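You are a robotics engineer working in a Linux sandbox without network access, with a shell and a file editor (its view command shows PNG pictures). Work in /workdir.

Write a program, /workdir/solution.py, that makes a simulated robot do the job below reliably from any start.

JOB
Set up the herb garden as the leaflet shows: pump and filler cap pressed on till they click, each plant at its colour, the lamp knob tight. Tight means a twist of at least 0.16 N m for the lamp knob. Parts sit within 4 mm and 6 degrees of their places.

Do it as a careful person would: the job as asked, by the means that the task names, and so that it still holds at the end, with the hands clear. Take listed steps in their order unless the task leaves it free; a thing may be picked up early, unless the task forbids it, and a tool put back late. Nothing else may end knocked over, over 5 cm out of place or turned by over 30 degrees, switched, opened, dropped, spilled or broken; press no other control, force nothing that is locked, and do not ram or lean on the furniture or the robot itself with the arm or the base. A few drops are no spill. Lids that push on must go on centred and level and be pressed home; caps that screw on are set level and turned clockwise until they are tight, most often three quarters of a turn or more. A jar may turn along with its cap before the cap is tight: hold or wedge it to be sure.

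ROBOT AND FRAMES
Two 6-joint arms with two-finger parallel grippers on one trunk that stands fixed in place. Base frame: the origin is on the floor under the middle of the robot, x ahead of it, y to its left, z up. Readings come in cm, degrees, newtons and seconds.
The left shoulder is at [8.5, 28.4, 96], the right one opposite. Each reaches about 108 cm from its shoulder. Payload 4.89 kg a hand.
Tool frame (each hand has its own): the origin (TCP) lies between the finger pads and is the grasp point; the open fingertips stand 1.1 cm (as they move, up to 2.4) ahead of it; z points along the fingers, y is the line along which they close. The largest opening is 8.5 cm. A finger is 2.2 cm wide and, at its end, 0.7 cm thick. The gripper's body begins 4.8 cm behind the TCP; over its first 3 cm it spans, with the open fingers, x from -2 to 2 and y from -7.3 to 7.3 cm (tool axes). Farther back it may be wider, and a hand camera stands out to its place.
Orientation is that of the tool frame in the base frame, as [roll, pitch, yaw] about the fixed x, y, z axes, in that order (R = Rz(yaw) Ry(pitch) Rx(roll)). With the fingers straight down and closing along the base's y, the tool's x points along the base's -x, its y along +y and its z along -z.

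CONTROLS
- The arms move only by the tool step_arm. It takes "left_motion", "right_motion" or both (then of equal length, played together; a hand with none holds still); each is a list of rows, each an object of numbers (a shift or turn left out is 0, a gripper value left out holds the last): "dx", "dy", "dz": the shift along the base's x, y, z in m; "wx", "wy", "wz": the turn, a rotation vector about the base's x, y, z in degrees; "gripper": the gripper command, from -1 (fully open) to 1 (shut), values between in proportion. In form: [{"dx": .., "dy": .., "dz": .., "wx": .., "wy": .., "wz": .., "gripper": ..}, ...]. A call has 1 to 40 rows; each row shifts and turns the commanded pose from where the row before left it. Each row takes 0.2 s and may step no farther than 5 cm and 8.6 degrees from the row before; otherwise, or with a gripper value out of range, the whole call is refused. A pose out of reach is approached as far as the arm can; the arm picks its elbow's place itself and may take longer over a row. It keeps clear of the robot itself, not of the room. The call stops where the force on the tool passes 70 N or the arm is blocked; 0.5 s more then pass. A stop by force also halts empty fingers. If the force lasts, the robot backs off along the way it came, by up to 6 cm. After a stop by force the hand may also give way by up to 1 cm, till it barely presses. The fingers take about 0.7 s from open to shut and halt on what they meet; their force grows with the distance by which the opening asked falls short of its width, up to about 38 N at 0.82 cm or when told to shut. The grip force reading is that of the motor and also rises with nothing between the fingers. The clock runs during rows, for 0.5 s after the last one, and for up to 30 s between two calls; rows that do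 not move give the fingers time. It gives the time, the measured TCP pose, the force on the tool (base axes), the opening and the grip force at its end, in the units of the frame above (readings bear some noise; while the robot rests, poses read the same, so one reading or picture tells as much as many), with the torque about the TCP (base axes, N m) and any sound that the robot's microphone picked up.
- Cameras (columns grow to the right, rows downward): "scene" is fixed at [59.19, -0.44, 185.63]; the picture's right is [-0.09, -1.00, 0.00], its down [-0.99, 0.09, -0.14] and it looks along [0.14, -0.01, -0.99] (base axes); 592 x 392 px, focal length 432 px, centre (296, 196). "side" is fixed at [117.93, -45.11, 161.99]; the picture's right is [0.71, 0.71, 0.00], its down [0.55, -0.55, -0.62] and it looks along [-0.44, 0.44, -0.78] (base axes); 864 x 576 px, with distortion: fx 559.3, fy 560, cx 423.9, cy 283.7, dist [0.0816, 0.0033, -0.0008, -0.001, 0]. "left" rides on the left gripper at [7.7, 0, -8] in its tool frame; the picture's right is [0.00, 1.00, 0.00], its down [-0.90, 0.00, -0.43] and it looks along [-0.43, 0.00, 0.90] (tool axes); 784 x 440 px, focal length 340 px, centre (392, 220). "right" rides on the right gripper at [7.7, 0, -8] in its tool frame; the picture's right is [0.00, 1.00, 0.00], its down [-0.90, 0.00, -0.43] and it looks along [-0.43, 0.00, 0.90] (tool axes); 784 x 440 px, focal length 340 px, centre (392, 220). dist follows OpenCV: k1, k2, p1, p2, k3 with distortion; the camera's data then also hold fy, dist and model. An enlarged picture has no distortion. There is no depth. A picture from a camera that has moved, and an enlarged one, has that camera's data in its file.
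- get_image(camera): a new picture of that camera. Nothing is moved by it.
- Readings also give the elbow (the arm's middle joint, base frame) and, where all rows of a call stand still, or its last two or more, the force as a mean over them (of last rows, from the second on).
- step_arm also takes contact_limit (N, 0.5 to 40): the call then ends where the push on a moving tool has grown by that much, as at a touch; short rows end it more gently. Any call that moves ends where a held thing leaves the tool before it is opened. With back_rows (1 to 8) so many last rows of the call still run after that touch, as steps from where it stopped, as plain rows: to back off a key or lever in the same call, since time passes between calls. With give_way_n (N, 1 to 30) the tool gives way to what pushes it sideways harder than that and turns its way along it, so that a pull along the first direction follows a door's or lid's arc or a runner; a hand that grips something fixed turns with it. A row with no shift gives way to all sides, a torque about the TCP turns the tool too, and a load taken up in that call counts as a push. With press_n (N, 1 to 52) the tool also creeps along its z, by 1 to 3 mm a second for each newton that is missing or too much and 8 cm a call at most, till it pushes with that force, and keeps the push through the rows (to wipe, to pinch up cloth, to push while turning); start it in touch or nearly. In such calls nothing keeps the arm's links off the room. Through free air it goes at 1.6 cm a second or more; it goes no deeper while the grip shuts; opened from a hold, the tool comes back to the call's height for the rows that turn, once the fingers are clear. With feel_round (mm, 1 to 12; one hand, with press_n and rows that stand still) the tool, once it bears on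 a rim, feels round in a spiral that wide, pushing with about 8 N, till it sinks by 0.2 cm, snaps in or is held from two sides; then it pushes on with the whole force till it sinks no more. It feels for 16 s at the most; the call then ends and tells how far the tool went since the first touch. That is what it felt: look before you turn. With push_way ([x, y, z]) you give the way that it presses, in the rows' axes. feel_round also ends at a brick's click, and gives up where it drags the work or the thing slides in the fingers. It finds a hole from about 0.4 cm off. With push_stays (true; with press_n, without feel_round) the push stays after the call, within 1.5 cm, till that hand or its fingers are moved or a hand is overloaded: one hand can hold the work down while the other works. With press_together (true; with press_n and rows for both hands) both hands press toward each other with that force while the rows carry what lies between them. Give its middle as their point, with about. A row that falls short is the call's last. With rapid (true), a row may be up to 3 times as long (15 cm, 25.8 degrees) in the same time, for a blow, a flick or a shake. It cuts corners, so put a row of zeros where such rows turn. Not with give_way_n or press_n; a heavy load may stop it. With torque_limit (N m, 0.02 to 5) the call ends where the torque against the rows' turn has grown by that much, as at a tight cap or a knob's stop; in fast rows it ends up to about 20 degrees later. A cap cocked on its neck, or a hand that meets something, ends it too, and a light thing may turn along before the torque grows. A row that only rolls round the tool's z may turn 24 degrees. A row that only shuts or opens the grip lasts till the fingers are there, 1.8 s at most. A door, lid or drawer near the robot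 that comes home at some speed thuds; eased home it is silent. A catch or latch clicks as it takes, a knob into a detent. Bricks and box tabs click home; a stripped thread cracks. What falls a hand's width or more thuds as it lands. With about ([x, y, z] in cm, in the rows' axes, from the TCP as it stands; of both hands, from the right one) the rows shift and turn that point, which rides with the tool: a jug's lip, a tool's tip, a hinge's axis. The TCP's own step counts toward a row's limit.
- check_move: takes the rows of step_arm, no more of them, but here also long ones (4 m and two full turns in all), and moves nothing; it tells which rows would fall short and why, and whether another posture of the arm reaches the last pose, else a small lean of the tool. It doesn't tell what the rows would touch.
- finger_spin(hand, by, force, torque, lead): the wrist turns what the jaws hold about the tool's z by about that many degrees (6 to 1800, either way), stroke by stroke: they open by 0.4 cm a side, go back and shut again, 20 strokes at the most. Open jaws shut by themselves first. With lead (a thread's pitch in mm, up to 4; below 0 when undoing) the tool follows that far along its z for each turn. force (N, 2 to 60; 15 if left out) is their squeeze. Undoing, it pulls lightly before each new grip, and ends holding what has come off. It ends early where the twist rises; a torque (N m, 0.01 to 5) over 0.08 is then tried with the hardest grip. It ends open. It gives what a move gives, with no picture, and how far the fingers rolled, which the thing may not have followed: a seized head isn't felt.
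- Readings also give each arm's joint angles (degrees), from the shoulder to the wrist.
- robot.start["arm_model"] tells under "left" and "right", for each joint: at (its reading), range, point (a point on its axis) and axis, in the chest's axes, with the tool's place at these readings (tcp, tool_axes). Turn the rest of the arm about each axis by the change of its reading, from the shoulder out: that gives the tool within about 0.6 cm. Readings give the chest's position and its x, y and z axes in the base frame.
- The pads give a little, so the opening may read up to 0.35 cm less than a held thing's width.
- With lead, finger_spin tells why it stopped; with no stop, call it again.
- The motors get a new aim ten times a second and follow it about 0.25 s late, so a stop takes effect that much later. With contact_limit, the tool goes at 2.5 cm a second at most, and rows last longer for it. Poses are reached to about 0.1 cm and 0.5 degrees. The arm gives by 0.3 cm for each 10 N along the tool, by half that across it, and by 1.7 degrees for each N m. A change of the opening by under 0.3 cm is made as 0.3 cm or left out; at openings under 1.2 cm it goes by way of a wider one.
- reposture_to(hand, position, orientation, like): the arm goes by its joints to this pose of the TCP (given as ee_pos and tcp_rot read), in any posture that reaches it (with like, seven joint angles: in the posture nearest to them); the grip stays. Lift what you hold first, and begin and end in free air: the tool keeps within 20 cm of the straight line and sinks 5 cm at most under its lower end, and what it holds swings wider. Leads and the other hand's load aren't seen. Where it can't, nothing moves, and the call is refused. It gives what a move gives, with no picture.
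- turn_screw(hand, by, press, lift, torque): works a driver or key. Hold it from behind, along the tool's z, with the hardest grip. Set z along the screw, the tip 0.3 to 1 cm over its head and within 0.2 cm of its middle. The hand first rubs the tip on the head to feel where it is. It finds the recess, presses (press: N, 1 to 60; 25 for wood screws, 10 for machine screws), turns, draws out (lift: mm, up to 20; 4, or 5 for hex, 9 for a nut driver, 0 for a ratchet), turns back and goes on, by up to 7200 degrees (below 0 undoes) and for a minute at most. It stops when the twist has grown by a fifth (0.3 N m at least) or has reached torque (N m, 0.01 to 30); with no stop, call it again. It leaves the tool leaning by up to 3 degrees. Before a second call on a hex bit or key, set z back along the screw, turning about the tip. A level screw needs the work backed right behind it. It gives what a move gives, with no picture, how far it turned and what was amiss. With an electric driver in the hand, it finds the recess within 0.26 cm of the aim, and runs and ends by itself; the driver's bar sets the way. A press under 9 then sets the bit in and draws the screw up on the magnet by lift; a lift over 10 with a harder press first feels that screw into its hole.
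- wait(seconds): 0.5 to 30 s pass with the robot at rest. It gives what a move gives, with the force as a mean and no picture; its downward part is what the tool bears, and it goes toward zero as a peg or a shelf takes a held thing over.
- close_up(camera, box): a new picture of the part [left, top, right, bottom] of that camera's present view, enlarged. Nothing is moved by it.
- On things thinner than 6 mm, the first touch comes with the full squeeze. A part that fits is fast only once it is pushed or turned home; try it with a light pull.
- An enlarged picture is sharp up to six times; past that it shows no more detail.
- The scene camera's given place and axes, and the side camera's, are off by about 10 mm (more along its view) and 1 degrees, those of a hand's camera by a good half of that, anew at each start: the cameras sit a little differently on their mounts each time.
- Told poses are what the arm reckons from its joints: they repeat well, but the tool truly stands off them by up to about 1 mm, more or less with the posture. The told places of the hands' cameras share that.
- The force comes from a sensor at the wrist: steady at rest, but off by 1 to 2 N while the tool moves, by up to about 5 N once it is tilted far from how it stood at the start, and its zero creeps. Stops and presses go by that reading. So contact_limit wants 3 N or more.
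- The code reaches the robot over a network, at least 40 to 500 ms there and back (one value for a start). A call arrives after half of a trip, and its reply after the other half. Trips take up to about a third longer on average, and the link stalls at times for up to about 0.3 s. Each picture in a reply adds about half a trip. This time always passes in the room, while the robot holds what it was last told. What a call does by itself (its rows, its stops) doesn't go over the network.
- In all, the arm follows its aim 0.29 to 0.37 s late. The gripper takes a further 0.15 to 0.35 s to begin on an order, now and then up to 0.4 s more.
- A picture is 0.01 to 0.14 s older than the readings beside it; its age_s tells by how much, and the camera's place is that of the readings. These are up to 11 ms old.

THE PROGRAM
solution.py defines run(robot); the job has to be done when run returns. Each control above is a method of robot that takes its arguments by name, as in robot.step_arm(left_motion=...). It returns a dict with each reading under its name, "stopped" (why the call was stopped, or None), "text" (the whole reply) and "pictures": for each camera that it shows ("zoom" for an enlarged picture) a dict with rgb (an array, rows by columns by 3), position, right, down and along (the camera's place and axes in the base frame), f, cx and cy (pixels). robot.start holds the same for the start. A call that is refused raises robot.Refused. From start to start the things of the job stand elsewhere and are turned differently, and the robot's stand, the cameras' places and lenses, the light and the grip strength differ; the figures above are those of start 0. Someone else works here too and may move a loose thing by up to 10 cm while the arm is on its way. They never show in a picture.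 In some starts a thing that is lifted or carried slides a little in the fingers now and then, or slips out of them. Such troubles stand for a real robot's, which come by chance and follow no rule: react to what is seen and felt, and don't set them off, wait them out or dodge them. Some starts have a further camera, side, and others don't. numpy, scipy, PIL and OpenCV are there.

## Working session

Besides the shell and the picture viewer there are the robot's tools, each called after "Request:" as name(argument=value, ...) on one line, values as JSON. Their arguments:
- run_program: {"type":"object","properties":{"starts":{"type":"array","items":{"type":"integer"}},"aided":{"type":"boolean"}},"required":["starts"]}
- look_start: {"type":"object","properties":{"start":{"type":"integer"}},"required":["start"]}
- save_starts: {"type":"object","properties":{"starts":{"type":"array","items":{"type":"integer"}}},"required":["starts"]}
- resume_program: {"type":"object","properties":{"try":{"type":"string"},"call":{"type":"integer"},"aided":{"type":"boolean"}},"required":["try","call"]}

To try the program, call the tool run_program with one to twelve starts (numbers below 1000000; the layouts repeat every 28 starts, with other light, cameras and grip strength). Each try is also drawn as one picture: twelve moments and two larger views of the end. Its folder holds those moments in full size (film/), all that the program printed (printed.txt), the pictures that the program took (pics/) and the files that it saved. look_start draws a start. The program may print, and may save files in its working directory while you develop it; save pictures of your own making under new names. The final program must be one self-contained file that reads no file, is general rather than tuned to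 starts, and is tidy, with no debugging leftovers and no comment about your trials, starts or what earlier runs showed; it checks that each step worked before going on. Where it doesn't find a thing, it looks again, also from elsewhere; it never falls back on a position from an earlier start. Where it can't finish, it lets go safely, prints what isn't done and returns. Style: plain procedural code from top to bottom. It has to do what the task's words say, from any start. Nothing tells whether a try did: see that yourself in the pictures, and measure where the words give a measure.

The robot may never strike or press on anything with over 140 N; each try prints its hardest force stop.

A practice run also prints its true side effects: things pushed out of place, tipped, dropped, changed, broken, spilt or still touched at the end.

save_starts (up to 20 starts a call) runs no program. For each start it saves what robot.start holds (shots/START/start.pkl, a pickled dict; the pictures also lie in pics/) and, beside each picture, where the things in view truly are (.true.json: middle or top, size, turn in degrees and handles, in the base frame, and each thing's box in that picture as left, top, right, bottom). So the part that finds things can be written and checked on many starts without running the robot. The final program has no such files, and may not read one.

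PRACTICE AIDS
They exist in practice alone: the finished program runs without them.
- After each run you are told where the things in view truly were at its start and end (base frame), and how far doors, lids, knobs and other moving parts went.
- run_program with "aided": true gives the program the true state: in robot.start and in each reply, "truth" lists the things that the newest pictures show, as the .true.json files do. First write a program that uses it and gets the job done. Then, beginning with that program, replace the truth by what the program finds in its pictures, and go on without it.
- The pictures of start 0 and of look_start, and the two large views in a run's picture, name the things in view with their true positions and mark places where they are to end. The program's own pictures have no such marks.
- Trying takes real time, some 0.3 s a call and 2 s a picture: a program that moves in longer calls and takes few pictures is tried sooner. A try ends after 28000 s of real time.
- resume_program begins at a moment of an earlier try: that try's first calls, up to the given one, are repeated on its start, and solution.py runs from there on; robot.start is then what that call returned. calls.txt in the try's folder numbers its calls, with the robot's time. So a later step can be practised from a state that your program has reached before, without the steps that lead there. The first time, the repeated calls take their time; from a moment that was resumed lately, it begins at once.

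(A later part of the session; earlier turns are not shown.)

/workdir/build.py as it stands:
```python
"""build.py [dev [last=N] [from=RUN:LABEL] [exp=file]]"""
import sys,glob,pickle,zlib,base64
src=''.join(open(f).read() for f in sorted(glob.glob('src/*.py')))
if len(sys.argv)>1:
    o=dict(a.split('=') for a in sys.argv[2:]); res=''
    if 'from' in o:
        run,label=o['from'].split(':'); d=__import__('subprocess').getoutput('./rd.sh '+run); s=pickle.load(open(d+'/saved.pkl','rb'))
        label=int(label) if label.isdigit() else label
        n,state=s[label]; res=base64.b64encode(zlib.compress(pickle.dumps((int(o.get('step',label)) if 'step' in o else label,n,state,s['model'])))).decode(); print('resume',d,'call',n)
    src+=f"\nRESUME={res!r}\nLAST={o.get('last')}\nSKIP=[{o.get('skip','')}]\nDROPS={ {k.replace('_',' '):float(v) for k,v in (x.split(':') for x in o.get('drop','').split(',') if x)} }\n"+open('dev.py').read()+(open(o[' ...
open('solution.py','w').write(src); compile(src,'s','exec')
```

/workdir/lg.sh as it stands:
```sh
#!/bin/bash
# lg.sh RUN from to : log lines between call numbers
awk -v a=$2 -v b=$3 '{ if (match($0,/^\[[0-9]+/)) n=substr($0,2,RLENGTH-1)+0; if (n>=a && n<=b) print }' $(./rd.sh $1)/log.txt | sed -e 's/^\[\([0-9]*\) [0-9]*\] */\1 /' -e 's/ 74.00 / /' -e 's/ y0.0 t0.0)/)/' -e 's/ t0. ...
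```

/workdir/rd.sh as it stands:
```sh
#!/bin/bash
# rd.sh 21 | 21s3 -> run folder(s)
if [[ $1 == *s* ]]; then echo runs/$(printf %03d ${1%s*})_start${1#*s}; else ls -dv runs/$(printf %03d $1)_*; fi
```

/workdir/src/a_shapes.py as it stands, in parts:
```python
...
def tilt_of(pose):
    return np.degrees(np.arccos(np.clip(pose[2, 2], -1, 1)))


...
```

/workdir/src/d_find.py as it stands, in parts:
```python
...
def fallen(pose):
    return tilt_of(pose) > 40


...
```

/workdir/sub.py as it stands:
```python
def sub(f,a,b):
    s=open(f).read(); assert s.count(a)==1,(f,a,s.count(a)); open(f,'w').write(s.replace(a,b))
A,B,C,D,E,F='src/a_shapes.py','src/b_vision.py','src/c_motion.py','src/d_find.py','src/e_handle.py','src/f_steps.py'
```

```bash
cd /workdir && python3 - <<'EOF'
from sub import *
sub(D,"    return tilt_of(pose) > 40\n","    return bool(tilt_of(pose) > 40)\n")
EOF
python3 build.py dev drop=pump:.3,cap:.3,basket_1:.15,basket_2:.4,basket_3:.6,basket_4:.9,dome_1:.3
```

```text
(no output)
```

Request:
run_program(starts=[11], aided=true)

```text
start 11: the program ran to its end; ended at 421 s after 152 calls; force stops 0; side effects: none; picture: runs/025_start11/film.png
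truly, at the start (base frame, cm): garden tank middle [87.8, 1.8, 78.1], turned -88.0 degrees; planting deck middle [68.5, 2.2, 75.1], turned -91.0 degrees; grow basket middle [74.3, 40.8, 76.9], turned -113.0 degrees; purple basil seedling middle [96.4, 41.8, 78.8], turned -70.0 degrees; grow basket middle [72.0, 35.1, 76.9], turned -113.0 degrees; purple basil seedling middle [94.9, 28.1, 78.8], turned -20.0 degrees; grow basket middle [69.6, 29.3, 76.9], turned -113.0 degrees; rosemary seedling middle [100.7, 30.2, 79.9], turned 30.0 degrees; grow basket middle [80.1, 38.4, 76.9], turned -113.0 degrees; rosemary seedling middle [92.8, 33.9, 79.9], turned 80.0 degrees; grow basket middle [77.7, 32.7, 76.9], turned -113.0 degrees; seed plug middle [90.6, 39.7, 77.2], turned 130.0 degrees; grow basket middle [75.3, 27.0, 76.9], turned -113.0 degrees; seed plug middle [98.6, 36.0, 77.2], turned -180.0 degrees; clear dome middle [93.4, -17.8, 75.8], turned -96.0 degrees; clear dome middle [90.7, -24.9, 75.8], turned -112.0 degrees
truly, at the end (base frame, cm): garden tank middle [71.9, 2.6, 78.1], turned -90.0 degrees; planting deck middle [70.1, 2.7, 82.5], turned -90.0 degrees; grow basket middle [74.3, 40.8, 76.9], turned -112.0 degrees; purple basil seedling middle [96.4, 41.8, 78.8], turned -70.0 degrees; grow basket middle [72.0, 35.1, 76.9], turned -112.0 degrees; purple basil seedling middle [94.9, 28.1, 78.8], turned -20.0 degrees; grow basket middle [69.5, 29.3, 76.9], turned -122.0 degrees; rosemary seedling middle [100.7, 30.2, 79.9], turned 30.0 degrees; grow basket middle [80.1, 38.4, 76.9], turned -112.0 degrees; rosemary seedling middle [92.8, 33.9, 79.9], turned 80.0 degrees; grow basket middle [77.7, 32.7, 76.9], turned -112.0 degrees; seed plug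 middle [90.6, 39.7, 77.2], turned 130.0 degrees; grow basket middle [75.3, 27.0, 76.9], turned -112.0 degrees; seed plug middle [98.6, 36.0, 77.2], turned -180.0 degrees; clear dome middle [93.4, -17.8, 75.8], turned -96.0 degrees; clear dome middle [90.7, -24.9, 75.8], turned -112.0 degrees
pump: dropped for practice
cap: dropped for practice
basket 1: dropped for practice
basket 1: no hand can bring the basket 1 to its place
basket 1: no hand can bring the basket 1 to its place
basket 1: no hand can bring the basket 1 to its place
basket 1: no hand can bring the basket 1 to its place
basket 1: no hand can bring the basket 1 to its place
basket 1: no hand can bring the basket 1 to its place
basket 1: no hand can bring the basket 1 to its place
; after(r, *a, **k); return r
  File "solution.py", line 1249, in install
    raise Trouble(f"the {name} could not be put in its place")
<run_path>.Trouble: the basket 1 could not be put in its place
```

```bash
cd /workdir && ./sm.sh 25
```

```text
== runs/025_start11

  49 DROP pump row 3 of 15
  
  50 PRINT pump: dropped for practice
  
  57 FALLEN pump True lamp mid 84.5 -18.9 76.7 tilt 4 floor 75.4
  . . 
  107 DROP cap row 4 of 17
  
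  108 PRINT cap: dropped for practice
  
  115 FALLEN cap True None mid 85.0 -24.9 74.7 tilt 2 floor 74.0
  . 
  138 DROP basket 1 row 2 of 17
  
  139 PRINT basket 1: dropped for practice
  
  146 FALLEN basket 1 True basket rack mid 70.1 29.8 77.6 tilt 36 floor 78.4
  
  146 PRINT basket 1: no hand can bring the basket 1 to its place
  
  147 PRINT basket 1: no hand can bring the basket 1 to its place
  
  148 PRINT basket 1: no hand can bring the basket 1 to its place
  
  149 PRINT basket 1: no hand can bring the basket 1 to its place
  
  150 PRINT basket 1: no hand can bring the basket 1 to its place
  
  151 PRINT basket 1: no hand can bring the basket 1 to its place
  
  152 PRINT basket 1: no hand can bring the basket 1 to its place
  
  !!     raise Trouble(f"the {name} could not be put in its place") 
  !! <run_path>.Trouble: the basket 1 could not be put in its place 
  ===== end call 152 t 421.0 real 242
```

```bash
cd /workdir && ./lg.sh 25s11 49 64 130; ./lg.sh 25s11 136 147 130; grep -n get_image runs/025_start11/calls.txt | tail -8 | cut -c1-80
```

```text
49 . 2 r 84.14 -19.05 78.91 y59.9 l5.1 F -0.2 0.0 -1.5 M 0.01 -0.02 -0.02 w 3.55  
49 DROP pump row 3 of 15
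50 . 5 r 84.66 -13.88 87.99 y45.2 l4.8 F -0.2 -0.6 -0.6 M 0.10 -0.04 -0.01 w 4.53  
50 PRINT pump: dropped for practice
51 . 1 r 84.65 -13.87 87.98 y45.2 l4.8 F 0.0 -0.8 -0.6 M 0.13 -0.02 -0.01 w 5.0  
52 . 8 r 84.10 -14.29 95.93 y45.2 l4.8 F 0.2 0.0 -0.7 M 0.02 0.02 0.00 w 5.0  
53 . 1 r 84.10 -14.30 95.94 y45.2 l4.8 F 0.4 0.2 -0.8 M 0.00 0.05 0.00 w 8.53  
54 . 15 r 81.94 -11.85 99.29 y-34.8 l0.3 F 0.4 -0.2 -0.4 M 0.03 0.06 -0.02 w 8.53  
55 fit block  (98.23 -34.84 y-18.9) q1.00 d -0.02 -0.02 0.00
55 fit lamp  (77.83 -26.83 y3.1) q1.00 d -0.01 0.03 0.00
55 fit cap  (84.56 -25.56) q0.96 d 0.01 -0.02 0.00
55 fit knob  (85.10 -31.19) q0.91 d -0.01 0.06 0.00
55 fit dome  (93.54 -17.83) q0.68 d -0.02 0.05 0.00
55 fit dome s0.98 (93.54 -17.83) q0.70 d 0.11 -0.07 0.00
55 fit dome  (90.80 -24.96) q0.86 d -0.01 -0.01 0.00
55 fit pump  (85.00 -14.18) q0.17 d 0.21 -0.43 0.00
55 fit pump s0.68 (84.45 -18.90) q0.89 d 0.03 -0.02 0.00
56 . 13 r 81.93 -15.61 99.17 y35.0 l0.1 F 0.2 0.1 -0.6 M 0.00 0.02 -0.01 w 8.53  
57 fit deck  (68.71 2.09 y-0.8) q1.00 d 0.02 0.02 0.00
57 fit tank  (86.25 1.74 y1.8) q0.96 d 0.02 0.04 0.00
57 fit block  (98.27 -34.83 y-18.8) q1.00 d 0.04 0.01 0.00
57 fit cap  (84.59 -25.54) q0.86 d 0.04 0.02 0.00
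57 fit knob  (85.12 -31.10) q1.00 d 0.02 0.10 0.00
57 fit dome  (93.58 -17.85) q0.77 d 0.04 -0.03 0.00
57 fit dome s0.97 (93.58 -17.85) q0.77 d 0.04 -0.03 0.00
57 fit dome  (90.86 -24.95) q0.88 d 0.06 0.01 0.00
57 fit pump  (84.48 -18.88) q0.79 d 0.03 0.02 0.00
57 fit pump s0.73 (84.48 -18.88) q0.79 d 0.03 0.02 0.00
57 fit pump  (86.08 1.55 74.80 y1.8) q0.25 d -0.16 -0.15 0.00
57 SEARCH pump reach 2 s0.13 (86.23 1.70 74.80 y1.8)
57 fit pump  (86.08 1.55 74.80 y1.8) q0.25 d -0.16 -0.15 0.00
57 fit pump  (86.08 1.55 74.80 y1.8) q0.25 d -0.16 -0.15 0.00
57 SEARCH pump reach 15 s0.28 (90.11 15.57 74.80 y1.8)
57 fit pump  (90.11 15.57 74.80 y1.8) q0.00 d 0.00 0.00 0.00
57 fit pump  (84.45 -18.90) q0.89 d 0.21 -0.01 0.00
57 fit pump  (84.53 -18.86 74.04 y8.9 t1.3) q0.85 d 0.08 0.04 0.04
57 fit pump  (85.00 -14.18) q0.17 d 0.21 -0.43 0.00
57 SEARCH pump reach 2 s0.06 (85.54 -15.75)
57 fit pump  (85.69 -15.76) q0.20 d 0.14 -0.01 0.00
57 fit pump  (85.00 -14.18) q0.17 d 0.21 -0.43 0.00
57 SEARCH pump reach 15 s0.71 (84.42 -18.87)
57 fit pump  (84.45 -18.90) q0.89 d 0.03 -0.02 0.00
57 fit pump  (84.62 -18.98 74.10 y-8.8 t3.4) q0.78 d 0.17 -0.08 0.10
57 fit pump  (82.31 -14.30 75.80 y3.4 t90.0) q0.36 d 0.06 -0.55 0.00
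57 SEARCH pump reach 2 s0.08 (82.38 -15.97 75.80 y5.0 t90.0)
57 fit pump  (82.08 -16.34 75.80 y15.6 t90.0) q0.37 d -0.30 -0.37 0.00
57 fit pump  (82.31 -14.30 75.80 y3.4 t90.0) q0.36 d 0.06 -0.55 0.00
57 SEARCH pump reach 15 s0.50 (83.15 -16.42 75.80 y-60.0 t90.0)
57 fit pump  (83.60 -16.24 75.80 y-67.5 t90.0) q0.26 d 0.45 0.17 0.00
57 fit pump  (84.79 -14.00 74.60) q0.17 d -0.00 -0.25 0.00
57 SEARCH pump reach 2 s0.11 (85.42 -15.75 74.60)
57 fit pump  (85.58 -15.62 74.60) q0.22 d 0.17 0.13 0.00
57 fit pump  (84.79 -14.00 74.60) q0.17 d -0.00 -0.25 0.00
57 SEARCH pump reach 15 s0.72 (84.29 -18.62 74.60)
57 fit pump  (84.28 -18.67 74.60) q0.78 d -0.02 -0.04 0.00
57 fit pump  (84.48 -18.88 74.04 y5.3 t0.5) q0.82 d 0.21 -0.21 -0.56
57 fit pump  (82.13 -14.23 76.40 y4.0 t90.0) q0.34 d -0.12 -0.48 0.00
57 SEARCH pump reach 2 s0.16 (82.41 -16.19 76.40 y10.0 t90.0)
57 fit pump  (82.14 -16.06 76.40 y13.9 t90.0) q0.30 d -0.27 0.13 0.00
57 fit pump  (82.13 -14.23 76.40 y4.0 t90.0) q0.34 d -0.12 -0.48 0.00
57 SEARCH pump reach 15 s0.59 (83.55 -15.86 76.40 y-70.0 t90.0)
57 fit pump  (83.51 -16.00 76.40 y-69.2 t90.0) q0.26 d -0.03 -0.15 0.00
57 fit pump  (85.03 -14.12 74.30) q0.17 d 0.23 -0.37 0.00
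57 SEARCH pump reach 2 s0.10 (85.54 -15.75 74.30)
57 fit pump  (85.84 -15.73 74.30) q0.20 d 0.30 0.02 0.00
57 fit pump  (85.03 -14.12 74.30) q0.17 d 0.23 -0.37 0.00
57 SEARCH pump reach 15 s0.71 (84.29 -18.75 74.30)
57 fit pump  (84.37 -18.79 74.30) q0.91 d 0.07 -0.04 0.00
57 fit pump  (84.54 -18.88 74.05 y-20.1 t1.4) q0.85 d 0.17 -0.09 -0.25
57 fit pump  (82.22 -14.26 76.10 y3.8 t90.0) q0.36 d -0.03 -0.52 0.00
57 SEARCH pump reach 2 s0.14 (82.54 -16.19 76.10 y10.0 t90.0)
57 fit pump  (82.32 -16.03 76.10 y2.4 t90.0) q0.26 d -0.22 0.16 0.00
57 fit pump  (82.22 -14.26 76.10 y3.8 t90.0) q0.36 d -0.03 -0.52 0.00
57 SEARCH pump reach 15 s0.61 (83.34 -16.07 76.10 y-65.0 t90.0)
57 fit pump  (83.65 -16.09 76.10 y-69.7 t90.0) q0.28 d 0.31 -0.03 0.00
57 fit pump  (84.55 -13.82 75.40) q0.21 d -0.24 -0.07 0.00
57 SEARCH pump reach 2 s0.14 (85.04 -15.75 75.40)
57 fit pump  (85.04 -15.75 75.40) q0.00 d 0.00 0.00 0.00
57 fit pump  (84.55 -13.82 75.40) q0.21 d -0.24 -0.07 0.00
57 SEARCH pump reach 15 s0.73 (84.04 -18.37 75.40)
57 fit pump  (83.97 -18.28 75.40) q0.47 d -0.08 0.09 0.00
57 fit pump  (84.66 -18.88 74.14 y46.4 t3.6) q0.89 d 0.69 -0.60 -1.26
57 fit pump  (82.15 -14.09 77.20 y4.3 t90.0) q0.33 d -0.10 -0.34 0.00
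57 SEARCH pump reach 2 s0.21 (82.16 -16.19 77.20 y10.0 t90.0)
57 fit pump  (82.11 -15.98 77.20 y6.0 t90.0) q0.27 d -0.05 0.21 0.00
57 fit pump  (82.15 -14.09 77.20 y4.3 t90.0) q0.33 d -0.10 -0.34 0.00
57 SEARCH pump reach 15 s0.61 (83.09 -15.69 77.20 y-65.0 t90.0)
57 fit pump  (83.01 -15.63 77.20 y-65.1 t90.0) q0.28 d -0.09 0.06 0.00
57 fit pump  (86.13 1.52 74.80 y1.8) q0.24 d -0.10 -0.17 0.00
57 SEARCH pump reach 2 s0.04 (85.86 2.20 74.80 y1.8)
57 fit pump  (85.86 2.20 74.80 y1.8) q0.00 d 0.00 0.00 0.00
57 fit pump  (86.13 1.52 74.80 y1.8) q0.24 d -0.10 -0.17 0.00
57 SEARCH pump reach 15 s0.18 (82.48 13.70 74.80 y1.8)
57 fit pump  (82.32 13.57 74.80 y1.8) q0.38 d -0.16 -0.13 0.00
57 fit pump  (84.48 -18.88) q0.81 d 0.24 0.01 0.00
57 fit pump  (84.51 -18.84 74.06 y12.0 t1.2) q0.87 d 0.03 0.04 0.06
57 fit pump  (84.79 -13.75) q0.00 d 0.00 0.00 0.00
57 SEARCH pump reach 2 s0.09 (84.54 -15.62)
57 fit pump  (84.54 -15.62) q0.00 d 0.00 0.00 0.00
57 fit pump  (84.79 -13.75) q0.00 d 0.00 0.00 0.00
57 SEARCH pump reach 15 s0.72 (84.42 -18.87)
57 fit pump  (84.48 -18.88) q0.81 d 0.06 -0.00 0.00
57 fit pump  (84.49 -18.84 74.06 y11.7 t0.9) q0.87 d 0.01 0.03 0.06
57 fit pump  (82.20 -13.63 75.80 y2.3 t90.0) q0.30 d -0.05 0.12 0.00
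57 SEARCH pump reach 2 s0.13 (82.62 -15.50 75.80 y0.0 t90.0)
57 fit pump  (82.54 -15.55 75.80 y2.2 t90.0) q0.22 d -0.08 -0.05 0.00
57 fit pump  (82.20 -13.63 75.80 y2.3 t90.0) q0.30 d -0.05 0.12 0.00
57 SEARCH pump reach 15 s0.42 (81.25 -18.87 75.80 y0.0 t90.0)
57 fit pump  (81.24 -18.69 75.80 y-1.8 t90.0) q0.24 d -0.01 0.18 0.00
57 fit pump  (84.85 -13.98 74.60) q0.13 d 0.06 -0.23 0.00
57 SEARCH pump reach 2 s0.13 (85.17 -15.75 74.60)
57 fit pump  (85.17 -15.75 74.60) q0.00 d 0.00 0.00 0.00
57 fit pump  (84.85 -13.98 74.60) q0.13 d 0.06 -0.23 0.00
57 SEARCH pump reach 15 s0.75 (84.29 -18.87 74.60)
57 fit pump  (84.27 -18.89 74.60) q0.71 d -0.03 -0.02 0.00
57 fit pump  (84.50 -18.87 74.05 y10.5 t0.9) q0.83 d 0.24 0.03 -0.55
57 fit pump  (82.00 -13.80 76.40 y2.9 t90.0) q0.31 d -0.25 -0.05 0.00
57 SEARCH pump reach 2 s0.19 (82.37 -15.62 76.40 y0.0 t90.0)
57 fit pump  (82.35 -15.66 76.40 y1.8 t90.0) q0.19 d -0.02 -0.04 0.00
57 fit pump  (82.00 -13.80 76.40 y2.9 t90.0) q0.31 d -0.25 -0.05 0.00
57 SEARCH pump reach 15 s0.50 (81.12 -18.87 76.40 y0.0 t90.0)
57 fit pump  (81.04 -19.48 76.40 y9.5 t90.0) q0.27 d -0.08 -0.61 0.00
57 fit pump  (84.79 -13.75 74.30) q0.00 d 0.00 0.00 0.00
57 SEARCH pump reach 2 s0.13 (84.54 -15.75 74.30)
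57 fit pump  (84.61 -15.24 74.30) q0.19 d 0.07 0.50 0.00
57 fit pump  (84.79 -13.75 74.30) q0.00 d 0.00 0.00 0.00
57 SEARCH pump reach 15 s0.74 (84.42 -18.87 74.30)
57 fit pump  (84.37 -18.88 74.30) q0.77 d -0.04 -0.01 0.00
57 fit pump  (84.51 -18.84 74.07 y11.3 t1.3) q0.86 d 0.14 0.04 -0.23
57 fit pump  (82.13 -13.71 76.10 y2.4 t90.0) q0.30 d -0.12 0.04 0.00
57 SEARCH pump reach 2 s0.19 (82.63 -15.60 76.10 y5.0 t90.0)
57 fit pump  (82.60 -15.61 76.10 y2.4 t90.0) q0.23 d -0.04 -0.02 0.00
57 fit pump  (82.13 -13.71 76.10 y2.4 t90.0) q0.30 d -0.12 0.04 0.00
57 SEARCH pump reach 15 s0.50 (81.33 -19.78 76.10 y15.0 t90.0)
57 fit pump  (81.15 -19.51 76.10 y10.4 t90.0) q0.24 d -0.19 0.27 0.00
57 fit pump  (84.89 -14.16 75.40) q0.21 d 0.10 -0.41 0.00
57 SEARCH pump reach 2 s0.14 (84.92 -15.75 75.40)
57 fit pump  (84.92 -15.75 75.40) q0.00 d 0.00 0.00 0.00
57 fit pump  (84.89 -14.16 75.40) q0.21 d 0.10 -0.41 0.00
57 SEARCH pump reach 15 s0.74 (84.04 -18.87 75.40)
57 fit pump  (83.97 -18.94 75.40) q0.37 d -0.07 -0.06 0.00
57 fit pump  (84.52 -18.90 74.05 y10.8 t0.9) q0.83 d 0.55 0.04 -1.35
57 fit pump  (81.88 -14.02 77.20 y3.0 t90.0) q0.29 d -0.37 -0.27 0.00
57 SEARCH pump reach 2 s0.20 (82.25 -15.75 77.20 y0.0 t90.0)
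57 fit pump  (82.25 -15.75 77.20 y0.0 t90.0) q0.00 d 0.00 0.00 0.00
57 fit pump  (81.88 -14.02 77.20 y3.0 t90.0) q0.29 d -0.37 -0.27 0.00
57 SEARCH pump reach 15 s0.48 (80.91 -19.44 77.20 y10.0 t90.0)
57 fit pump  (80.85 -19.61 77.20 y10.7 t90.0) q0.24 d -0.07 -0.17 0.00
57 FALLEN pump True lamp mid 84.5 -18.9 76.7 tilt 4 floor 75.4
58 . 1 r 81.93 -15.61 99.17 y35.0 l0.1 F 0.1 0.2 -0.4 M -0.02 0.00 -0.01 w 5.0  
59 . 9 r 83.57 -19.55 85.92 y61.0 l7.2 F -0.1 0.0 0.1 M -0.03 -0.02 0.01 w 5.0  
60 fit cap  (84.57 -25.54) q0.92 d -0.02 0.00 0.00
60 fit dome  (90.83 -24.94) q0.72 d -0.02 0.01 0.00
60 fit dome s0.98 (90.83 -24.93) q0.72 d 0.10 0.01 0.00
60 fit lamp  (77.91 -26.84 y3.2) q1.00 d 0.08 -0.01 0.00
60 fit pump  (84.55 -18.98 74.14 y46.6 t3.6) q0.55 d -0.16 -0.11 0.00
60 fit pump s0.62 (84.55 -18.98 74.14 y46.6 t3.6) q0.55 d -0.03 0.01 0.00
61 . 3 r 83.77 -19.46 82.96 y61.5 l7.7 F 0.1 -0.2 -0.1 M 0.02 -0.01 0.00 w 5.0  
62 . 19 r 84.23 -19.12 77.97 y61.5 l7.1 F 0.5 0.3 0.2 M -0.04 0.07 0.02 w 5.0 {'contact_limit': 7} 
63 . 1 r 84.23 -19.12 77.99 y61.5 l7.2 F 0.5 0.4 0.5 M -0.04 0.05 0.02 w 3.65  
63 HOLD pump 84.23 -19.12 77.85 y62 l7 slack 13.9 w 3.65
64 . 4 r 84.25 -19.10 80.49 y61.5 l7.2 F 0.5 -0.2 -1.7 M 0.05 0.05 0.00 w 3.65  
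136 . 19 l 69.52 29.30 80.79 y22.6 l0.2 F -0.7 -0.7 0.5 M 0.12 -0.08 0.00 w 4.45 {'contact_limit': 7} 
137 . 1 l 69.52 29.30 80.82 y22.6 l0.2 F -0.9 -0.9 0.9 M 0.12 -0.11 0.00 w 3.55  
137 HOLD basket 1 69.52 29.30 80.79 y23 l0 slack 20.2 w 3.55
138 . 7 l 69.48 29.31 86.00 y22.6 l0.2 F -0.5 -0.7 -0.2 M 0.10 -0.05 0.00 w 3.55  
138 DROP basket 1 row 2 of 17
139 . 4 l 69.62 22.31 92.02 y34.8 l0.2 F -0.5 -0.1 -0.2 M 0.01 -0.05 0.00 w 4.45  
139 PRINT basket 1: dropped for practice
140 . 1 l 69.66 22.34 92.04 y34.8 l0.1 F -0.7 -0.5 0.0 M 0.08 -0.07 0.01 w 4.45  
141 . 8 l 69.61 22.37 100.01 y34.8 l0.1 F -0.7 -0.3 -0.3 M 0.06 -0.07 0.00 w 4.45  
142 . 1 l 69.61 22.37 100.00 y34.8 l0.1 F -0.7 -0.4 -0.4 M 0.07 -0.08 0.00 w 8.53  
143 . 13 l 66.75 24.33 99.10 y-35.1 l0.4 F -0.1 -1.3 0.2 M 0.19 0.00 0.01 w 8.53  
144 fit basket rack  (74.70 33.80 y-22.3) q0.91 d -0.03 0.02 0.00
144 fit basket  (69.61 22.32) q0.00 d 0.00 0.00 0.00
144 SEARCH basket reach 3.5 s0.20 (75.11 26.94)
144 fit basket  (75.53 26.89) q0.95 d 0.42 -0.05 0.00
145 . 13 l 66.76 20.30 99.11 y34.9 l0.2 F -0.6 -0.9 0.1 M 0.15 -0.07 0.00 w 8.53  
146 fit basket rack  (74.70 33.82 y-22.3) q0.98 d -0.00 0.02 0.00
146 fit plant rack  (95.53 34.93 y20.5) q0.90 d -0.07 0.11 0.00
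146 fit basket  (75.53 26.89) q0.00 d 0.00 0.00 0.00
146 SEARCH basket reach 3.5 s0.14 (70.28 30.14)
146 fit basket  (69.60 29.51) q0.90 d -0.67 -0.64 0.00
146 fit basket  (70.16 -8.86 78.00 y-0.0) q0.00 d 0.00 0.00 0.00
146 SEARCH basket reach 2 s0.00 (70.78 -9.98 78.00 y-0.0)
146 fit basket  (70.78 -9.98 78.00 y-0.0) q0.00 d 0.00 0.00 0.00
146 fit basket  (70.16 -8.86 78.00 y-0.0) q0.00 d 0.00 0.00 0.00
146 SEARCH basket reach 15 s0.52 (78.53 2.89 78.00 y-0.0)
146 fit basket  (78.57 2.72 78.00 y-0.0) q0.30 d 0.04 -0.17 0.00
146 fit basket  (69.45 29.25 74.44 y-22.4) q0.89 d -0.08 -0.00 0.00
146 fit basket  (69.75 29.41 74.43 y-20.7 t4.6) q0.88 d 0.30 0.17 -0.01
146 fit basket  (69.61 22.32) q0.00 d 0.00 0.00 0.00
146 SEARCH basket reach 2 s0.00 (69.73 23.19)
146 fit basket  (69.73 23.19) q0.00 d 0.00 0.00 0.00
146 fit basket  (69.61 22.32) q0.00 d 0.00 0.00 0.00
146 SEARCH basket reach 15 s0.02 (64.23 16.69)
146 fit basket  (64.23 16.69) q0.00 d 0.00 0.00 0.00
146 fit basket  (66.86 22.32 75.03 y0.0 t79.4) q0.00 d 0.00 0.00 0.00
146 SEARCH basket reach 2 s0.00 (66.99 22.08 75.03 y5.0 t79.4)
146 fit basket  (66.99 22.08 75.03 y5.0 t79.4) q0.00 d 0.00 0.00 0.00
146 fit basket  (66.86 22.32 75.03 y0.0 t79.4) q0.00 d 0.00 0.00 0.00
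146 SEARCH basket reach 15 s0.00 (64.27 13.45 75.03 y115.0 t79.4)
146 fit basket  (64.27 13.45 75.03 y115.0 t79.4) q0.00 d 0.00 0.00 0.00
146 fit basket  (69.61 22.32 78.80 y180.0 t180.0) q0.00 d 0.00 0.00 0.00
146 SEARCH basket reach 2 s0.00 (68.61 22.19 78.80 y180.0 t180.0)
146 fit basket  (68.39 22.18 78.80 y-179.1 t180.0) q0.21 d -0.22 -0.01 0.00
146 fit basket  (69.61 22.32 78.80 y180.0 t180.0) q0.00 d 0.00 0.00 0.00
146 SEARCH basket reach 15 s0.00 (62.98 7.32 78.80 y180.0 t180.0)
146 fit basket  (62.68 7.17 78.80 y-179.6 t180.0) q0.18 d -0.30 -0.15 0.00
146 fit basket  (69.57 21.86 74.30) q0.42 d -0.04 -0.45 0.00
146 SEARCH basket reach 2 s0.00 (68.36 23.19 74.30)
146 fit basket  (68.36 23.19 74.30) q0.00 d 0.00 0.00 0.00
146 fit basket  (69.57 21.86 74.30) q0.42 d -0.04 -0.45 0.00
146 SEARCH basket reach 15 s0.42 (64.48 16.57 74.30)
146 fit basket  (64.48 16.57 74.30) q0.00 d 0.00 0.00 0.00
146 fit basket  (66.86 22.32 75.33 y0.0 t79.4) q0.00 d 0.00 0.00 0.00
146 SEARCH basket reach 2 s0.00 (68.02 21.84 75.33 y10.0 t79.4)
146 fit basket  (68.02 21.84 75.33 y10.0 t79.4) q0.00 d 0.00 0.00 0.00
146 fit basket  (66.86 22.32 75.33 y0.0 t79.4) q0.00 d 0.00 0.00 0.00
146 SEARCH basket reach 15 s0.65 (78.94 14.75 75.33 y160.0 t79.4)
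146 fit basket  (78.94 14.75 75.33 y160.0 t79.4) q0.00 d 0.00 0.00 0.00
146 fit basket  (69.61 22.32 79.10 y180.0 t180.0) q0.00 d 0.00 0.00 0.00
146 SEARCH basket reach 2 s0.00 (68.98 23.57 79.10 y180.0 t180.0)
146 fit basket  (68.98 23.57 79.10 y180.0 t180.0) q0.00 d 0.00 0.00 0.00
146 fit basket  (69.61 22.32 79.10 y180.0 t180.0) q0.00 d 0.00 0.00 0.00
146 SEARCH basket reach 15 s0.48 (64.86 16.07 79.10 y180.0 t180.0)
146 fit basket  (64.79 15.67 79.10 y-179.7 t180.0) q0.34 d -0.07 -0.40 0.00
146 fit basket  (64.61 16.03 80.21 y179.7 t178.0) q0.34 d -0.18 0.37 1.11
146 fit basket  (69.56 21.81 78.44) q0.33 d -0.05 -0.51 0.00
146 SEARCH basket reach 2 s0.00 (70.23 23.94 78.44)
146 fit basket  (70.23 23.94 78.44) q0.00 d 0.00 0.00 0.00
146 fit basket  (69.56 21.81 78.44) q0.33 d -0.05 -0.51 0.00
146 SEARCH basket reach 15 s0.47 (68.61 29.19 78.44)
146 fit basket  (68.61 29.19 78.44) q0.00 d 0.00 0.00 0.00
146 fit basket  (66.86 22.32 79.47 y0.0 t79.4) q0.00 d 0.00 0.00 0.00
146 SEARCH basket reach 2 s0.00 (68.40 21.96 79.47 y10.0 t79.4)
146 fit basket  (68.40 21.96 79.47 y10.0 t79.4) q0.00 d 0.00 0.00 0.00
146 fit basket  (66.86 22.32 79.47 y0.0 t79.4) q0.00 d 0.00 0.00 0.00
146 SEARCH basket reach 15 s0.43 (72.60 27.53 79.47 y155.0 t79.4)
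146 fit basket  (72.40 27.29 79.47 y150.9 t79.4) q0.39 d -0.20 -0.24 0.00
146 fit basket  (71.89 30.43 75.34 y121.8 t37.9) q0.87 d -0.51 3.14 -4.13
146 fit basket  (69.55 21.88 83.24 y178.9 t180.0) q0.34 d -0.06 -0.44 0.00
146 SEARCH basket reach 2 s0.00 (69.23 23.19 83.24 y180.0 t180.0)
146 fit basket  (69.23 23.19 83.24 y180.0 t180.0) q0.00 d 0.00 0.00 0.00
146 fit basket  (69.55 21.88 83.24 y178.9 t180.0) q0.34 d -0.06 -0.44 0.00
146 SEARCH basket reach 15 s0.60 (69.48 29.19 83.24 y180.0 t180.0)
146 fit basket  (69.45 29.25 83.24 y-177.3 t180.0) q0.89 d -0.03 0.05 0.00
146 fit basket  (69.35 29.16 83.25 y-174.4 t178.3) q0.89 d -0.10 -0.08 0.01
146 fit basket  (69.09 22.17 82.00) q0.23 d -0.51 -0.15 0.00
146 SEARCH basket reach 2 s0.21 (69.36 20.32 82.00)
146 fit basket  (69.36 20.32 82.00) q0.00 d 0.00 0.00 0.00
146 fit basket  (69.09 22.17 82.00) q0.23 d -0.51 -0.15 0.00
146 SEARCH basket reach 15 s0.42 (70.61 19.32 82.00)
146 fit basket  (70.73 19.34 82.00) q0.25 d 0.12 0.02 0.00
146 fit basket  (66.86 22.32 83.03 y0.0 t79.4) q0.00 d 0.00 0.00 0.00
146 SEARCH basket reach 2 s0.17 (67.90 20.79 83.03 y-10.0 t79.4)
146 fit basket  (67.90 20.79 83.03 y-10.0 t79.4) q0.00 d 0.00 0.00 0.00
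146 fit basket  (66.86 22.32 83.03 y0.0 t79.4) q0.00 d 0.00 0.00 0.00
146 SEARCH basket reach 15 s0.69 (62.61 19.07 83.03 y0.0 t79.4)
146 fit basket  (62.61 19.07 83.03 y0.0 t79.4) q0.00 d 0.00 0.00 0.00
146 fit basket  (69.12 22.08 86.80 y-179.8 t180.0) q0.28 d -0.48 -0.24 0.00
146 SEARCH basket reach 2 s0.10 (70.48 20.32 86.80 y180.0 t180.0)
146 fit basket  (70.48 20.32 86.80 y180.0 t180.0) q0.00 d 0.00 0.00 0.00
146 fit basket  (69.12 22.08 86.80 y-179.8 t180.0) q0.28 d -0.48 -0.24 0.00
146 SEARCH basket reach 15 s0.45 (71.86 19.07 86.80 y180.0 t180.0)
146 fit basket  (71.77 19.12 86.80 y179.2 t180.0) q0.24 d -0.08 0.05 0.00
146 fit basket  (70.16 -8.86 78.00 y-0.0) q0.00 d 0.00 0.00 0.00
146 SEARCH basket reach 2 s0.00 (68.16 -10.86 78.00 y-0.0)
146 fit basket  (68.16 -10.86 78.00 y-0.0) q0.00 d 0.00 0.00 0.00
146 fit basket  (70.16 -8.86 78.00 y-0.0) q0.00 d 0.00 0.00 0.00
146 SEARCH basket reach 15 s0.52 (78.41 2.77 78.00 y-0.0)
146 fit basket  (78.36 2.71 78.00 y-0.0) q0.43 d -0.05 -0.06 0.00
146 fit basket  (77.96 2.53 78.12 y1.0 t7.3) q0.37 d -0.40 -0.18 0.12
146 fit basket  (69.44 29.25 74.44 y-22.4) q0.87 d -0.09 0.00 0.00
146 fit basket  (69.73 29.40 74.43 y-20.3 t4.3) q0.89 d 0.29 0.15 -0.01
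146 fit basket  (69.61 22.32) q0.00 d 0.00 0.00 0.00
146 SEARCH basket reach 2 s0.00 (71.36 22.07)
146 fit basket  (71.36 22.07) q0.00 d 0.00 0.00 0.00
146 fit basket  (69.61 22.32) q0.00 d 0.00 0.00 0.00
146 SEARCH basket reach 15 s0.03 (58.73 27.07)
146 fit basket  (58.73 27.07) q0.00 d 0.00 0.00 0.00
146 fit basket  (66.86 22.32 75.03 y0.0 t79.4) q0.00 d 0.00 0.00 0.00
146 SEARCH basket reach 2 s0.00 (66.74 22.08 75.03 y5.0 t79.4)
146 fit basket  (66.74 22.08 75.03 y5.0 t79.4) q0.00 d 0.00 0.00 0.00
146 fit basket  (66.86 22.32 75.03 y0.0 t79.4) q0.00 d 0.00 0.00 0.00
146 SEARCH basket reach 15 s0.03 (56.57 27.65 75.03 y-15.0 t79.4)
146 fit basket  (56.57 27.65 75.03 y-15.0 t79.4) q0.00 d 0.00 0.00 0.00
146 fit basket  (69.61 22.32 78.80 y180.0 t180.0) q0.00 d 0.00 0.00 0.00
146 SEARCH basket reach 2 s0.00 (70.98 22.94 78.80 y180.0 t180.0)
146 fit basket  (70.98 22.94 78.80 y180.0 t180.0) q0.00 d 0.00 0.00 0.00
146 fit basket  (69.61 22.32 78.80 y180.0 t180.0) q0.00 d 0.00 0.00 0.00
146 SEARCH basket reach 15 s0.03 (58.11 26.44 78.80 y180.0 t180.0)
146 fit basket  (58.20 26.61 78.80 y179.7 t180.0) q0.27 d 0.09 0.17 0.00
146 fit basket  (69.61 22.32 74.30) q0.00 d 0.00 0.00 0.00
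146 SEARCH basket reach 2 s0.00 (67.98 23.69 74.30)
146 fit basket  (67.98 23.69 74.30) q0.00 d 0.00 0.00 0.00
146 fit basket  (69.61 22.32 74.30) q0.00 d 0.00 0.00 0.00
146 SEARCH basket reach 15 s0.38 (64.61 15.94 74.30)
146 fit basket  (64.57 15.96 74.30) q0.32 d -0.03 0.02 0.00
146 fit basket  (64.83 15.92 75.61 y1.7 t5.2) q0.31 d 0.25 -0.04 1.31
146 fit basket  (66.86 22.32 75.33 y0.0 t79.4) q0.00 d 0.00 0.00 0.00
146 SEARCH basket reach 2 s0.00 (68.62 22.08 75.33 y5.0 t79.4)
146 fit basket  (68.62 22.08 75.33 y5.0 t79.4) q0.00 d 0.00 0.00 0.00
146 fit basket  (66.86 22.32 75.33 y0.0 t79.4) q0.00 d 0.00 0.00 0.00
146 SEARCH basket reach 15 s0.45 (70.32 17.04 75.33 y-170.0 t79.4)
146 fit basket  (70.32 17.04 75.33 y-170.0 t79.4) q0.00 d 0.00 0.00 0.00
146 fit basket  (69.61 22.32 79.10 y180.0 t180.0) q0.00 d 0.00 0.00 0.00
146 SEARCH basket reach 2 s0.00 (70.48 23.19 79.10 y180.0 t180.0)
146 fit basket  (70.48 23.19 79.10 y180.0 t180.0) q0.00 d 0.00 0.00 0.00
146 fit basket  (69.61 22.32 79.10 y180.0 t180.0) q0.00 d 0.00 0.00 0.00
146 SEARCH basket reach 15 s0.32 (68.48 16.57 79.10 y180.0 t180.0)
146 fit basket  (68.23 16.21 79.10 y-179.9 t180.0) q0.16 d -0.26 -0.36 0.00
146 fit basket  (69.61 22.32 78.44) q0.00 d 0.00 0.00 0.00
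146 SEARCH basket reach 2 s0.06 (70.86 23.94 78.44)
146 fit basket  (70.52 24.33 78.44) q0.28 d -0.34 0.38 0.00
146 fit basket  (69.61 22.32 78.44) q0.00 d 0.00 0.00 0.00
146 SEARCH basket reach 15 s0.45 (68.48 27.94 78.44)
146 fit basket  (68.48 27.94 78.44) q0.00 d 0.00 0.00 0.00
146 fit basket  (66.86 22.32 79.47 y0.0 t79.4) q0.00 d 0.00 0.00 0.00
146 SEARCH basket reach 2 s0.00 (65.98 22.69 79.47 y0.0 t79.4)
146 fit basket  (65.98 22.69 79.47 y0.0 t79.4) q0.00 d 0.00 0.00 0.00
146 fit basket  (66.86 22.32 79.47 y0.0 t79.4) q0.00 d 0.00 0.00 0.00
146 SEARCH basket reach 15 s0.59 (70.42 32.53 79.47 y-110.0 t79.4)
146 fit basket  (70.45 32.65 79.47 y-110.9 t79.4) q0.65 d 0.03 0.12 0.00
146 fit basket  (71.39 30.91 75.34 y-92.4 t35.9) q0.91 d 0.94 -1.74 -4.13
146 fit basket  (69.61 22.32 83.24 y180.0 t180.0) q0.00 d 0.00 0.00 0.00
146 SEARCH basket reach 2 s0.00 (69.73 23.44 83.24 y180.0 t180.0)
146 fit basket  (70.25 23.32 83.24 y179.2 t180.0) q0.26 d 0.51 -0.12 0.00
146 fit basket  (69.61 22.32 83.24 y180.0 t180.0) q0.00 d 0.00 0.00 0.00
146 SEARCH basket reach 15 s0.55 (69.48 29.32 83.24 y180.0 t180.0)
146 fit basket  (69.44 29.25 83.24 y-179.5 t180.0) q0.87 d -0.04 -0.06 0.00
146 fit basket  (69.31 29.18 83.24 y-175.9 t178.0) q0.88 d -0.13 -0.07 0.00
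146 fit basket  (69.61 22.32 82.00) q0.00 d 0.00 0.00 0.00
146 SEARCH basket reach 2 s0.24 (71.61 23.44 82.00)
146 fit basket  (71.40 23.39 82.00) q0.32 d -0.21 -0.06 0.00
146 fit basket  (69.61 22.32 82.00) q0.00 d 0.00 0.00 0.00
146 SEARCH basket reach 15 s0.39 (71.98 36.44 82.00)
146 fit basket  (71.98 36.44 82.00) q0.00 d 0.00 0.00 0.00
146 fit basket  (66.86 22.32 83.03 y0.0 t79.4) q0.00 d 0.00 0.00 0.00
146 SEARCH basket reach 2 s0.25 (68.90 23.84 83.03 y10.0 t79.4)
146 fit basket  (69.91 22.10 83.03 y40.7 t79.4) q0.53 d 1.01 -1.74 0.00
146 fit basket  (66.86 22.32 83.03 y0.0 t79.4) q0.00 d 0.00 0.00 0.00
146 SEARCH basket reach 15 s0.55 (73.47 37.06 83.03 y-175.0 t79.4)
146 fit basket  (73.47 37.06 83.03 y-175.0 t79.4) q0.00 d 0.00 0.00 0.00
146 fit basket  (69.61 22.32 86.80 y180.0 t180.0) q0.00 d 0.00 0.00 0.00
146 SEARCH basket reach 2 s0.18 (71.61 24.32 86.80 y180.0 t180.0)
146 fit basket  (71.16 23.74 86.80 y-179.8 t180.0) q0.29 d -0.45 -0.58 0.00
146 fit basket  (69.61 22.32 86.80 y180.0 t180.0) q0.00 d 0.00 0.00 0.00
146 SEARCH basket reach 15 s0.30 (77.36 35.57 86.80 y180.0 t180.0)
146 fit basket  (77.70 35.42 86.80 y-168.1 t180.0) q0.61 d 0.34 -0.14 0.00
146 FALLEN basket 1 True basket rack mid 70.1 29.8 77.6 tilt 36 floor 78.4
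146 PRINT basket 1: no hand can bring the basket 1 to its place
147 . 3 l 66.78 20.29 102.14 y34.9 l0.3 F -0.4 -0.4 -0.1 M 0.07 -0.02 -0.01 w 8.53  
147 PRINT basket 1: no hand can bring the basket 1 to its place
113:113 291.2 s get_image
115:115 295.4 s get_image
118:118 314.0 s get_image
124:124 329.1 s get_image
131:131 344.4 s get_image
134:134 352.1 s get_image
144:144 373.9 s get_image
146:146 377.8 s get_image
```

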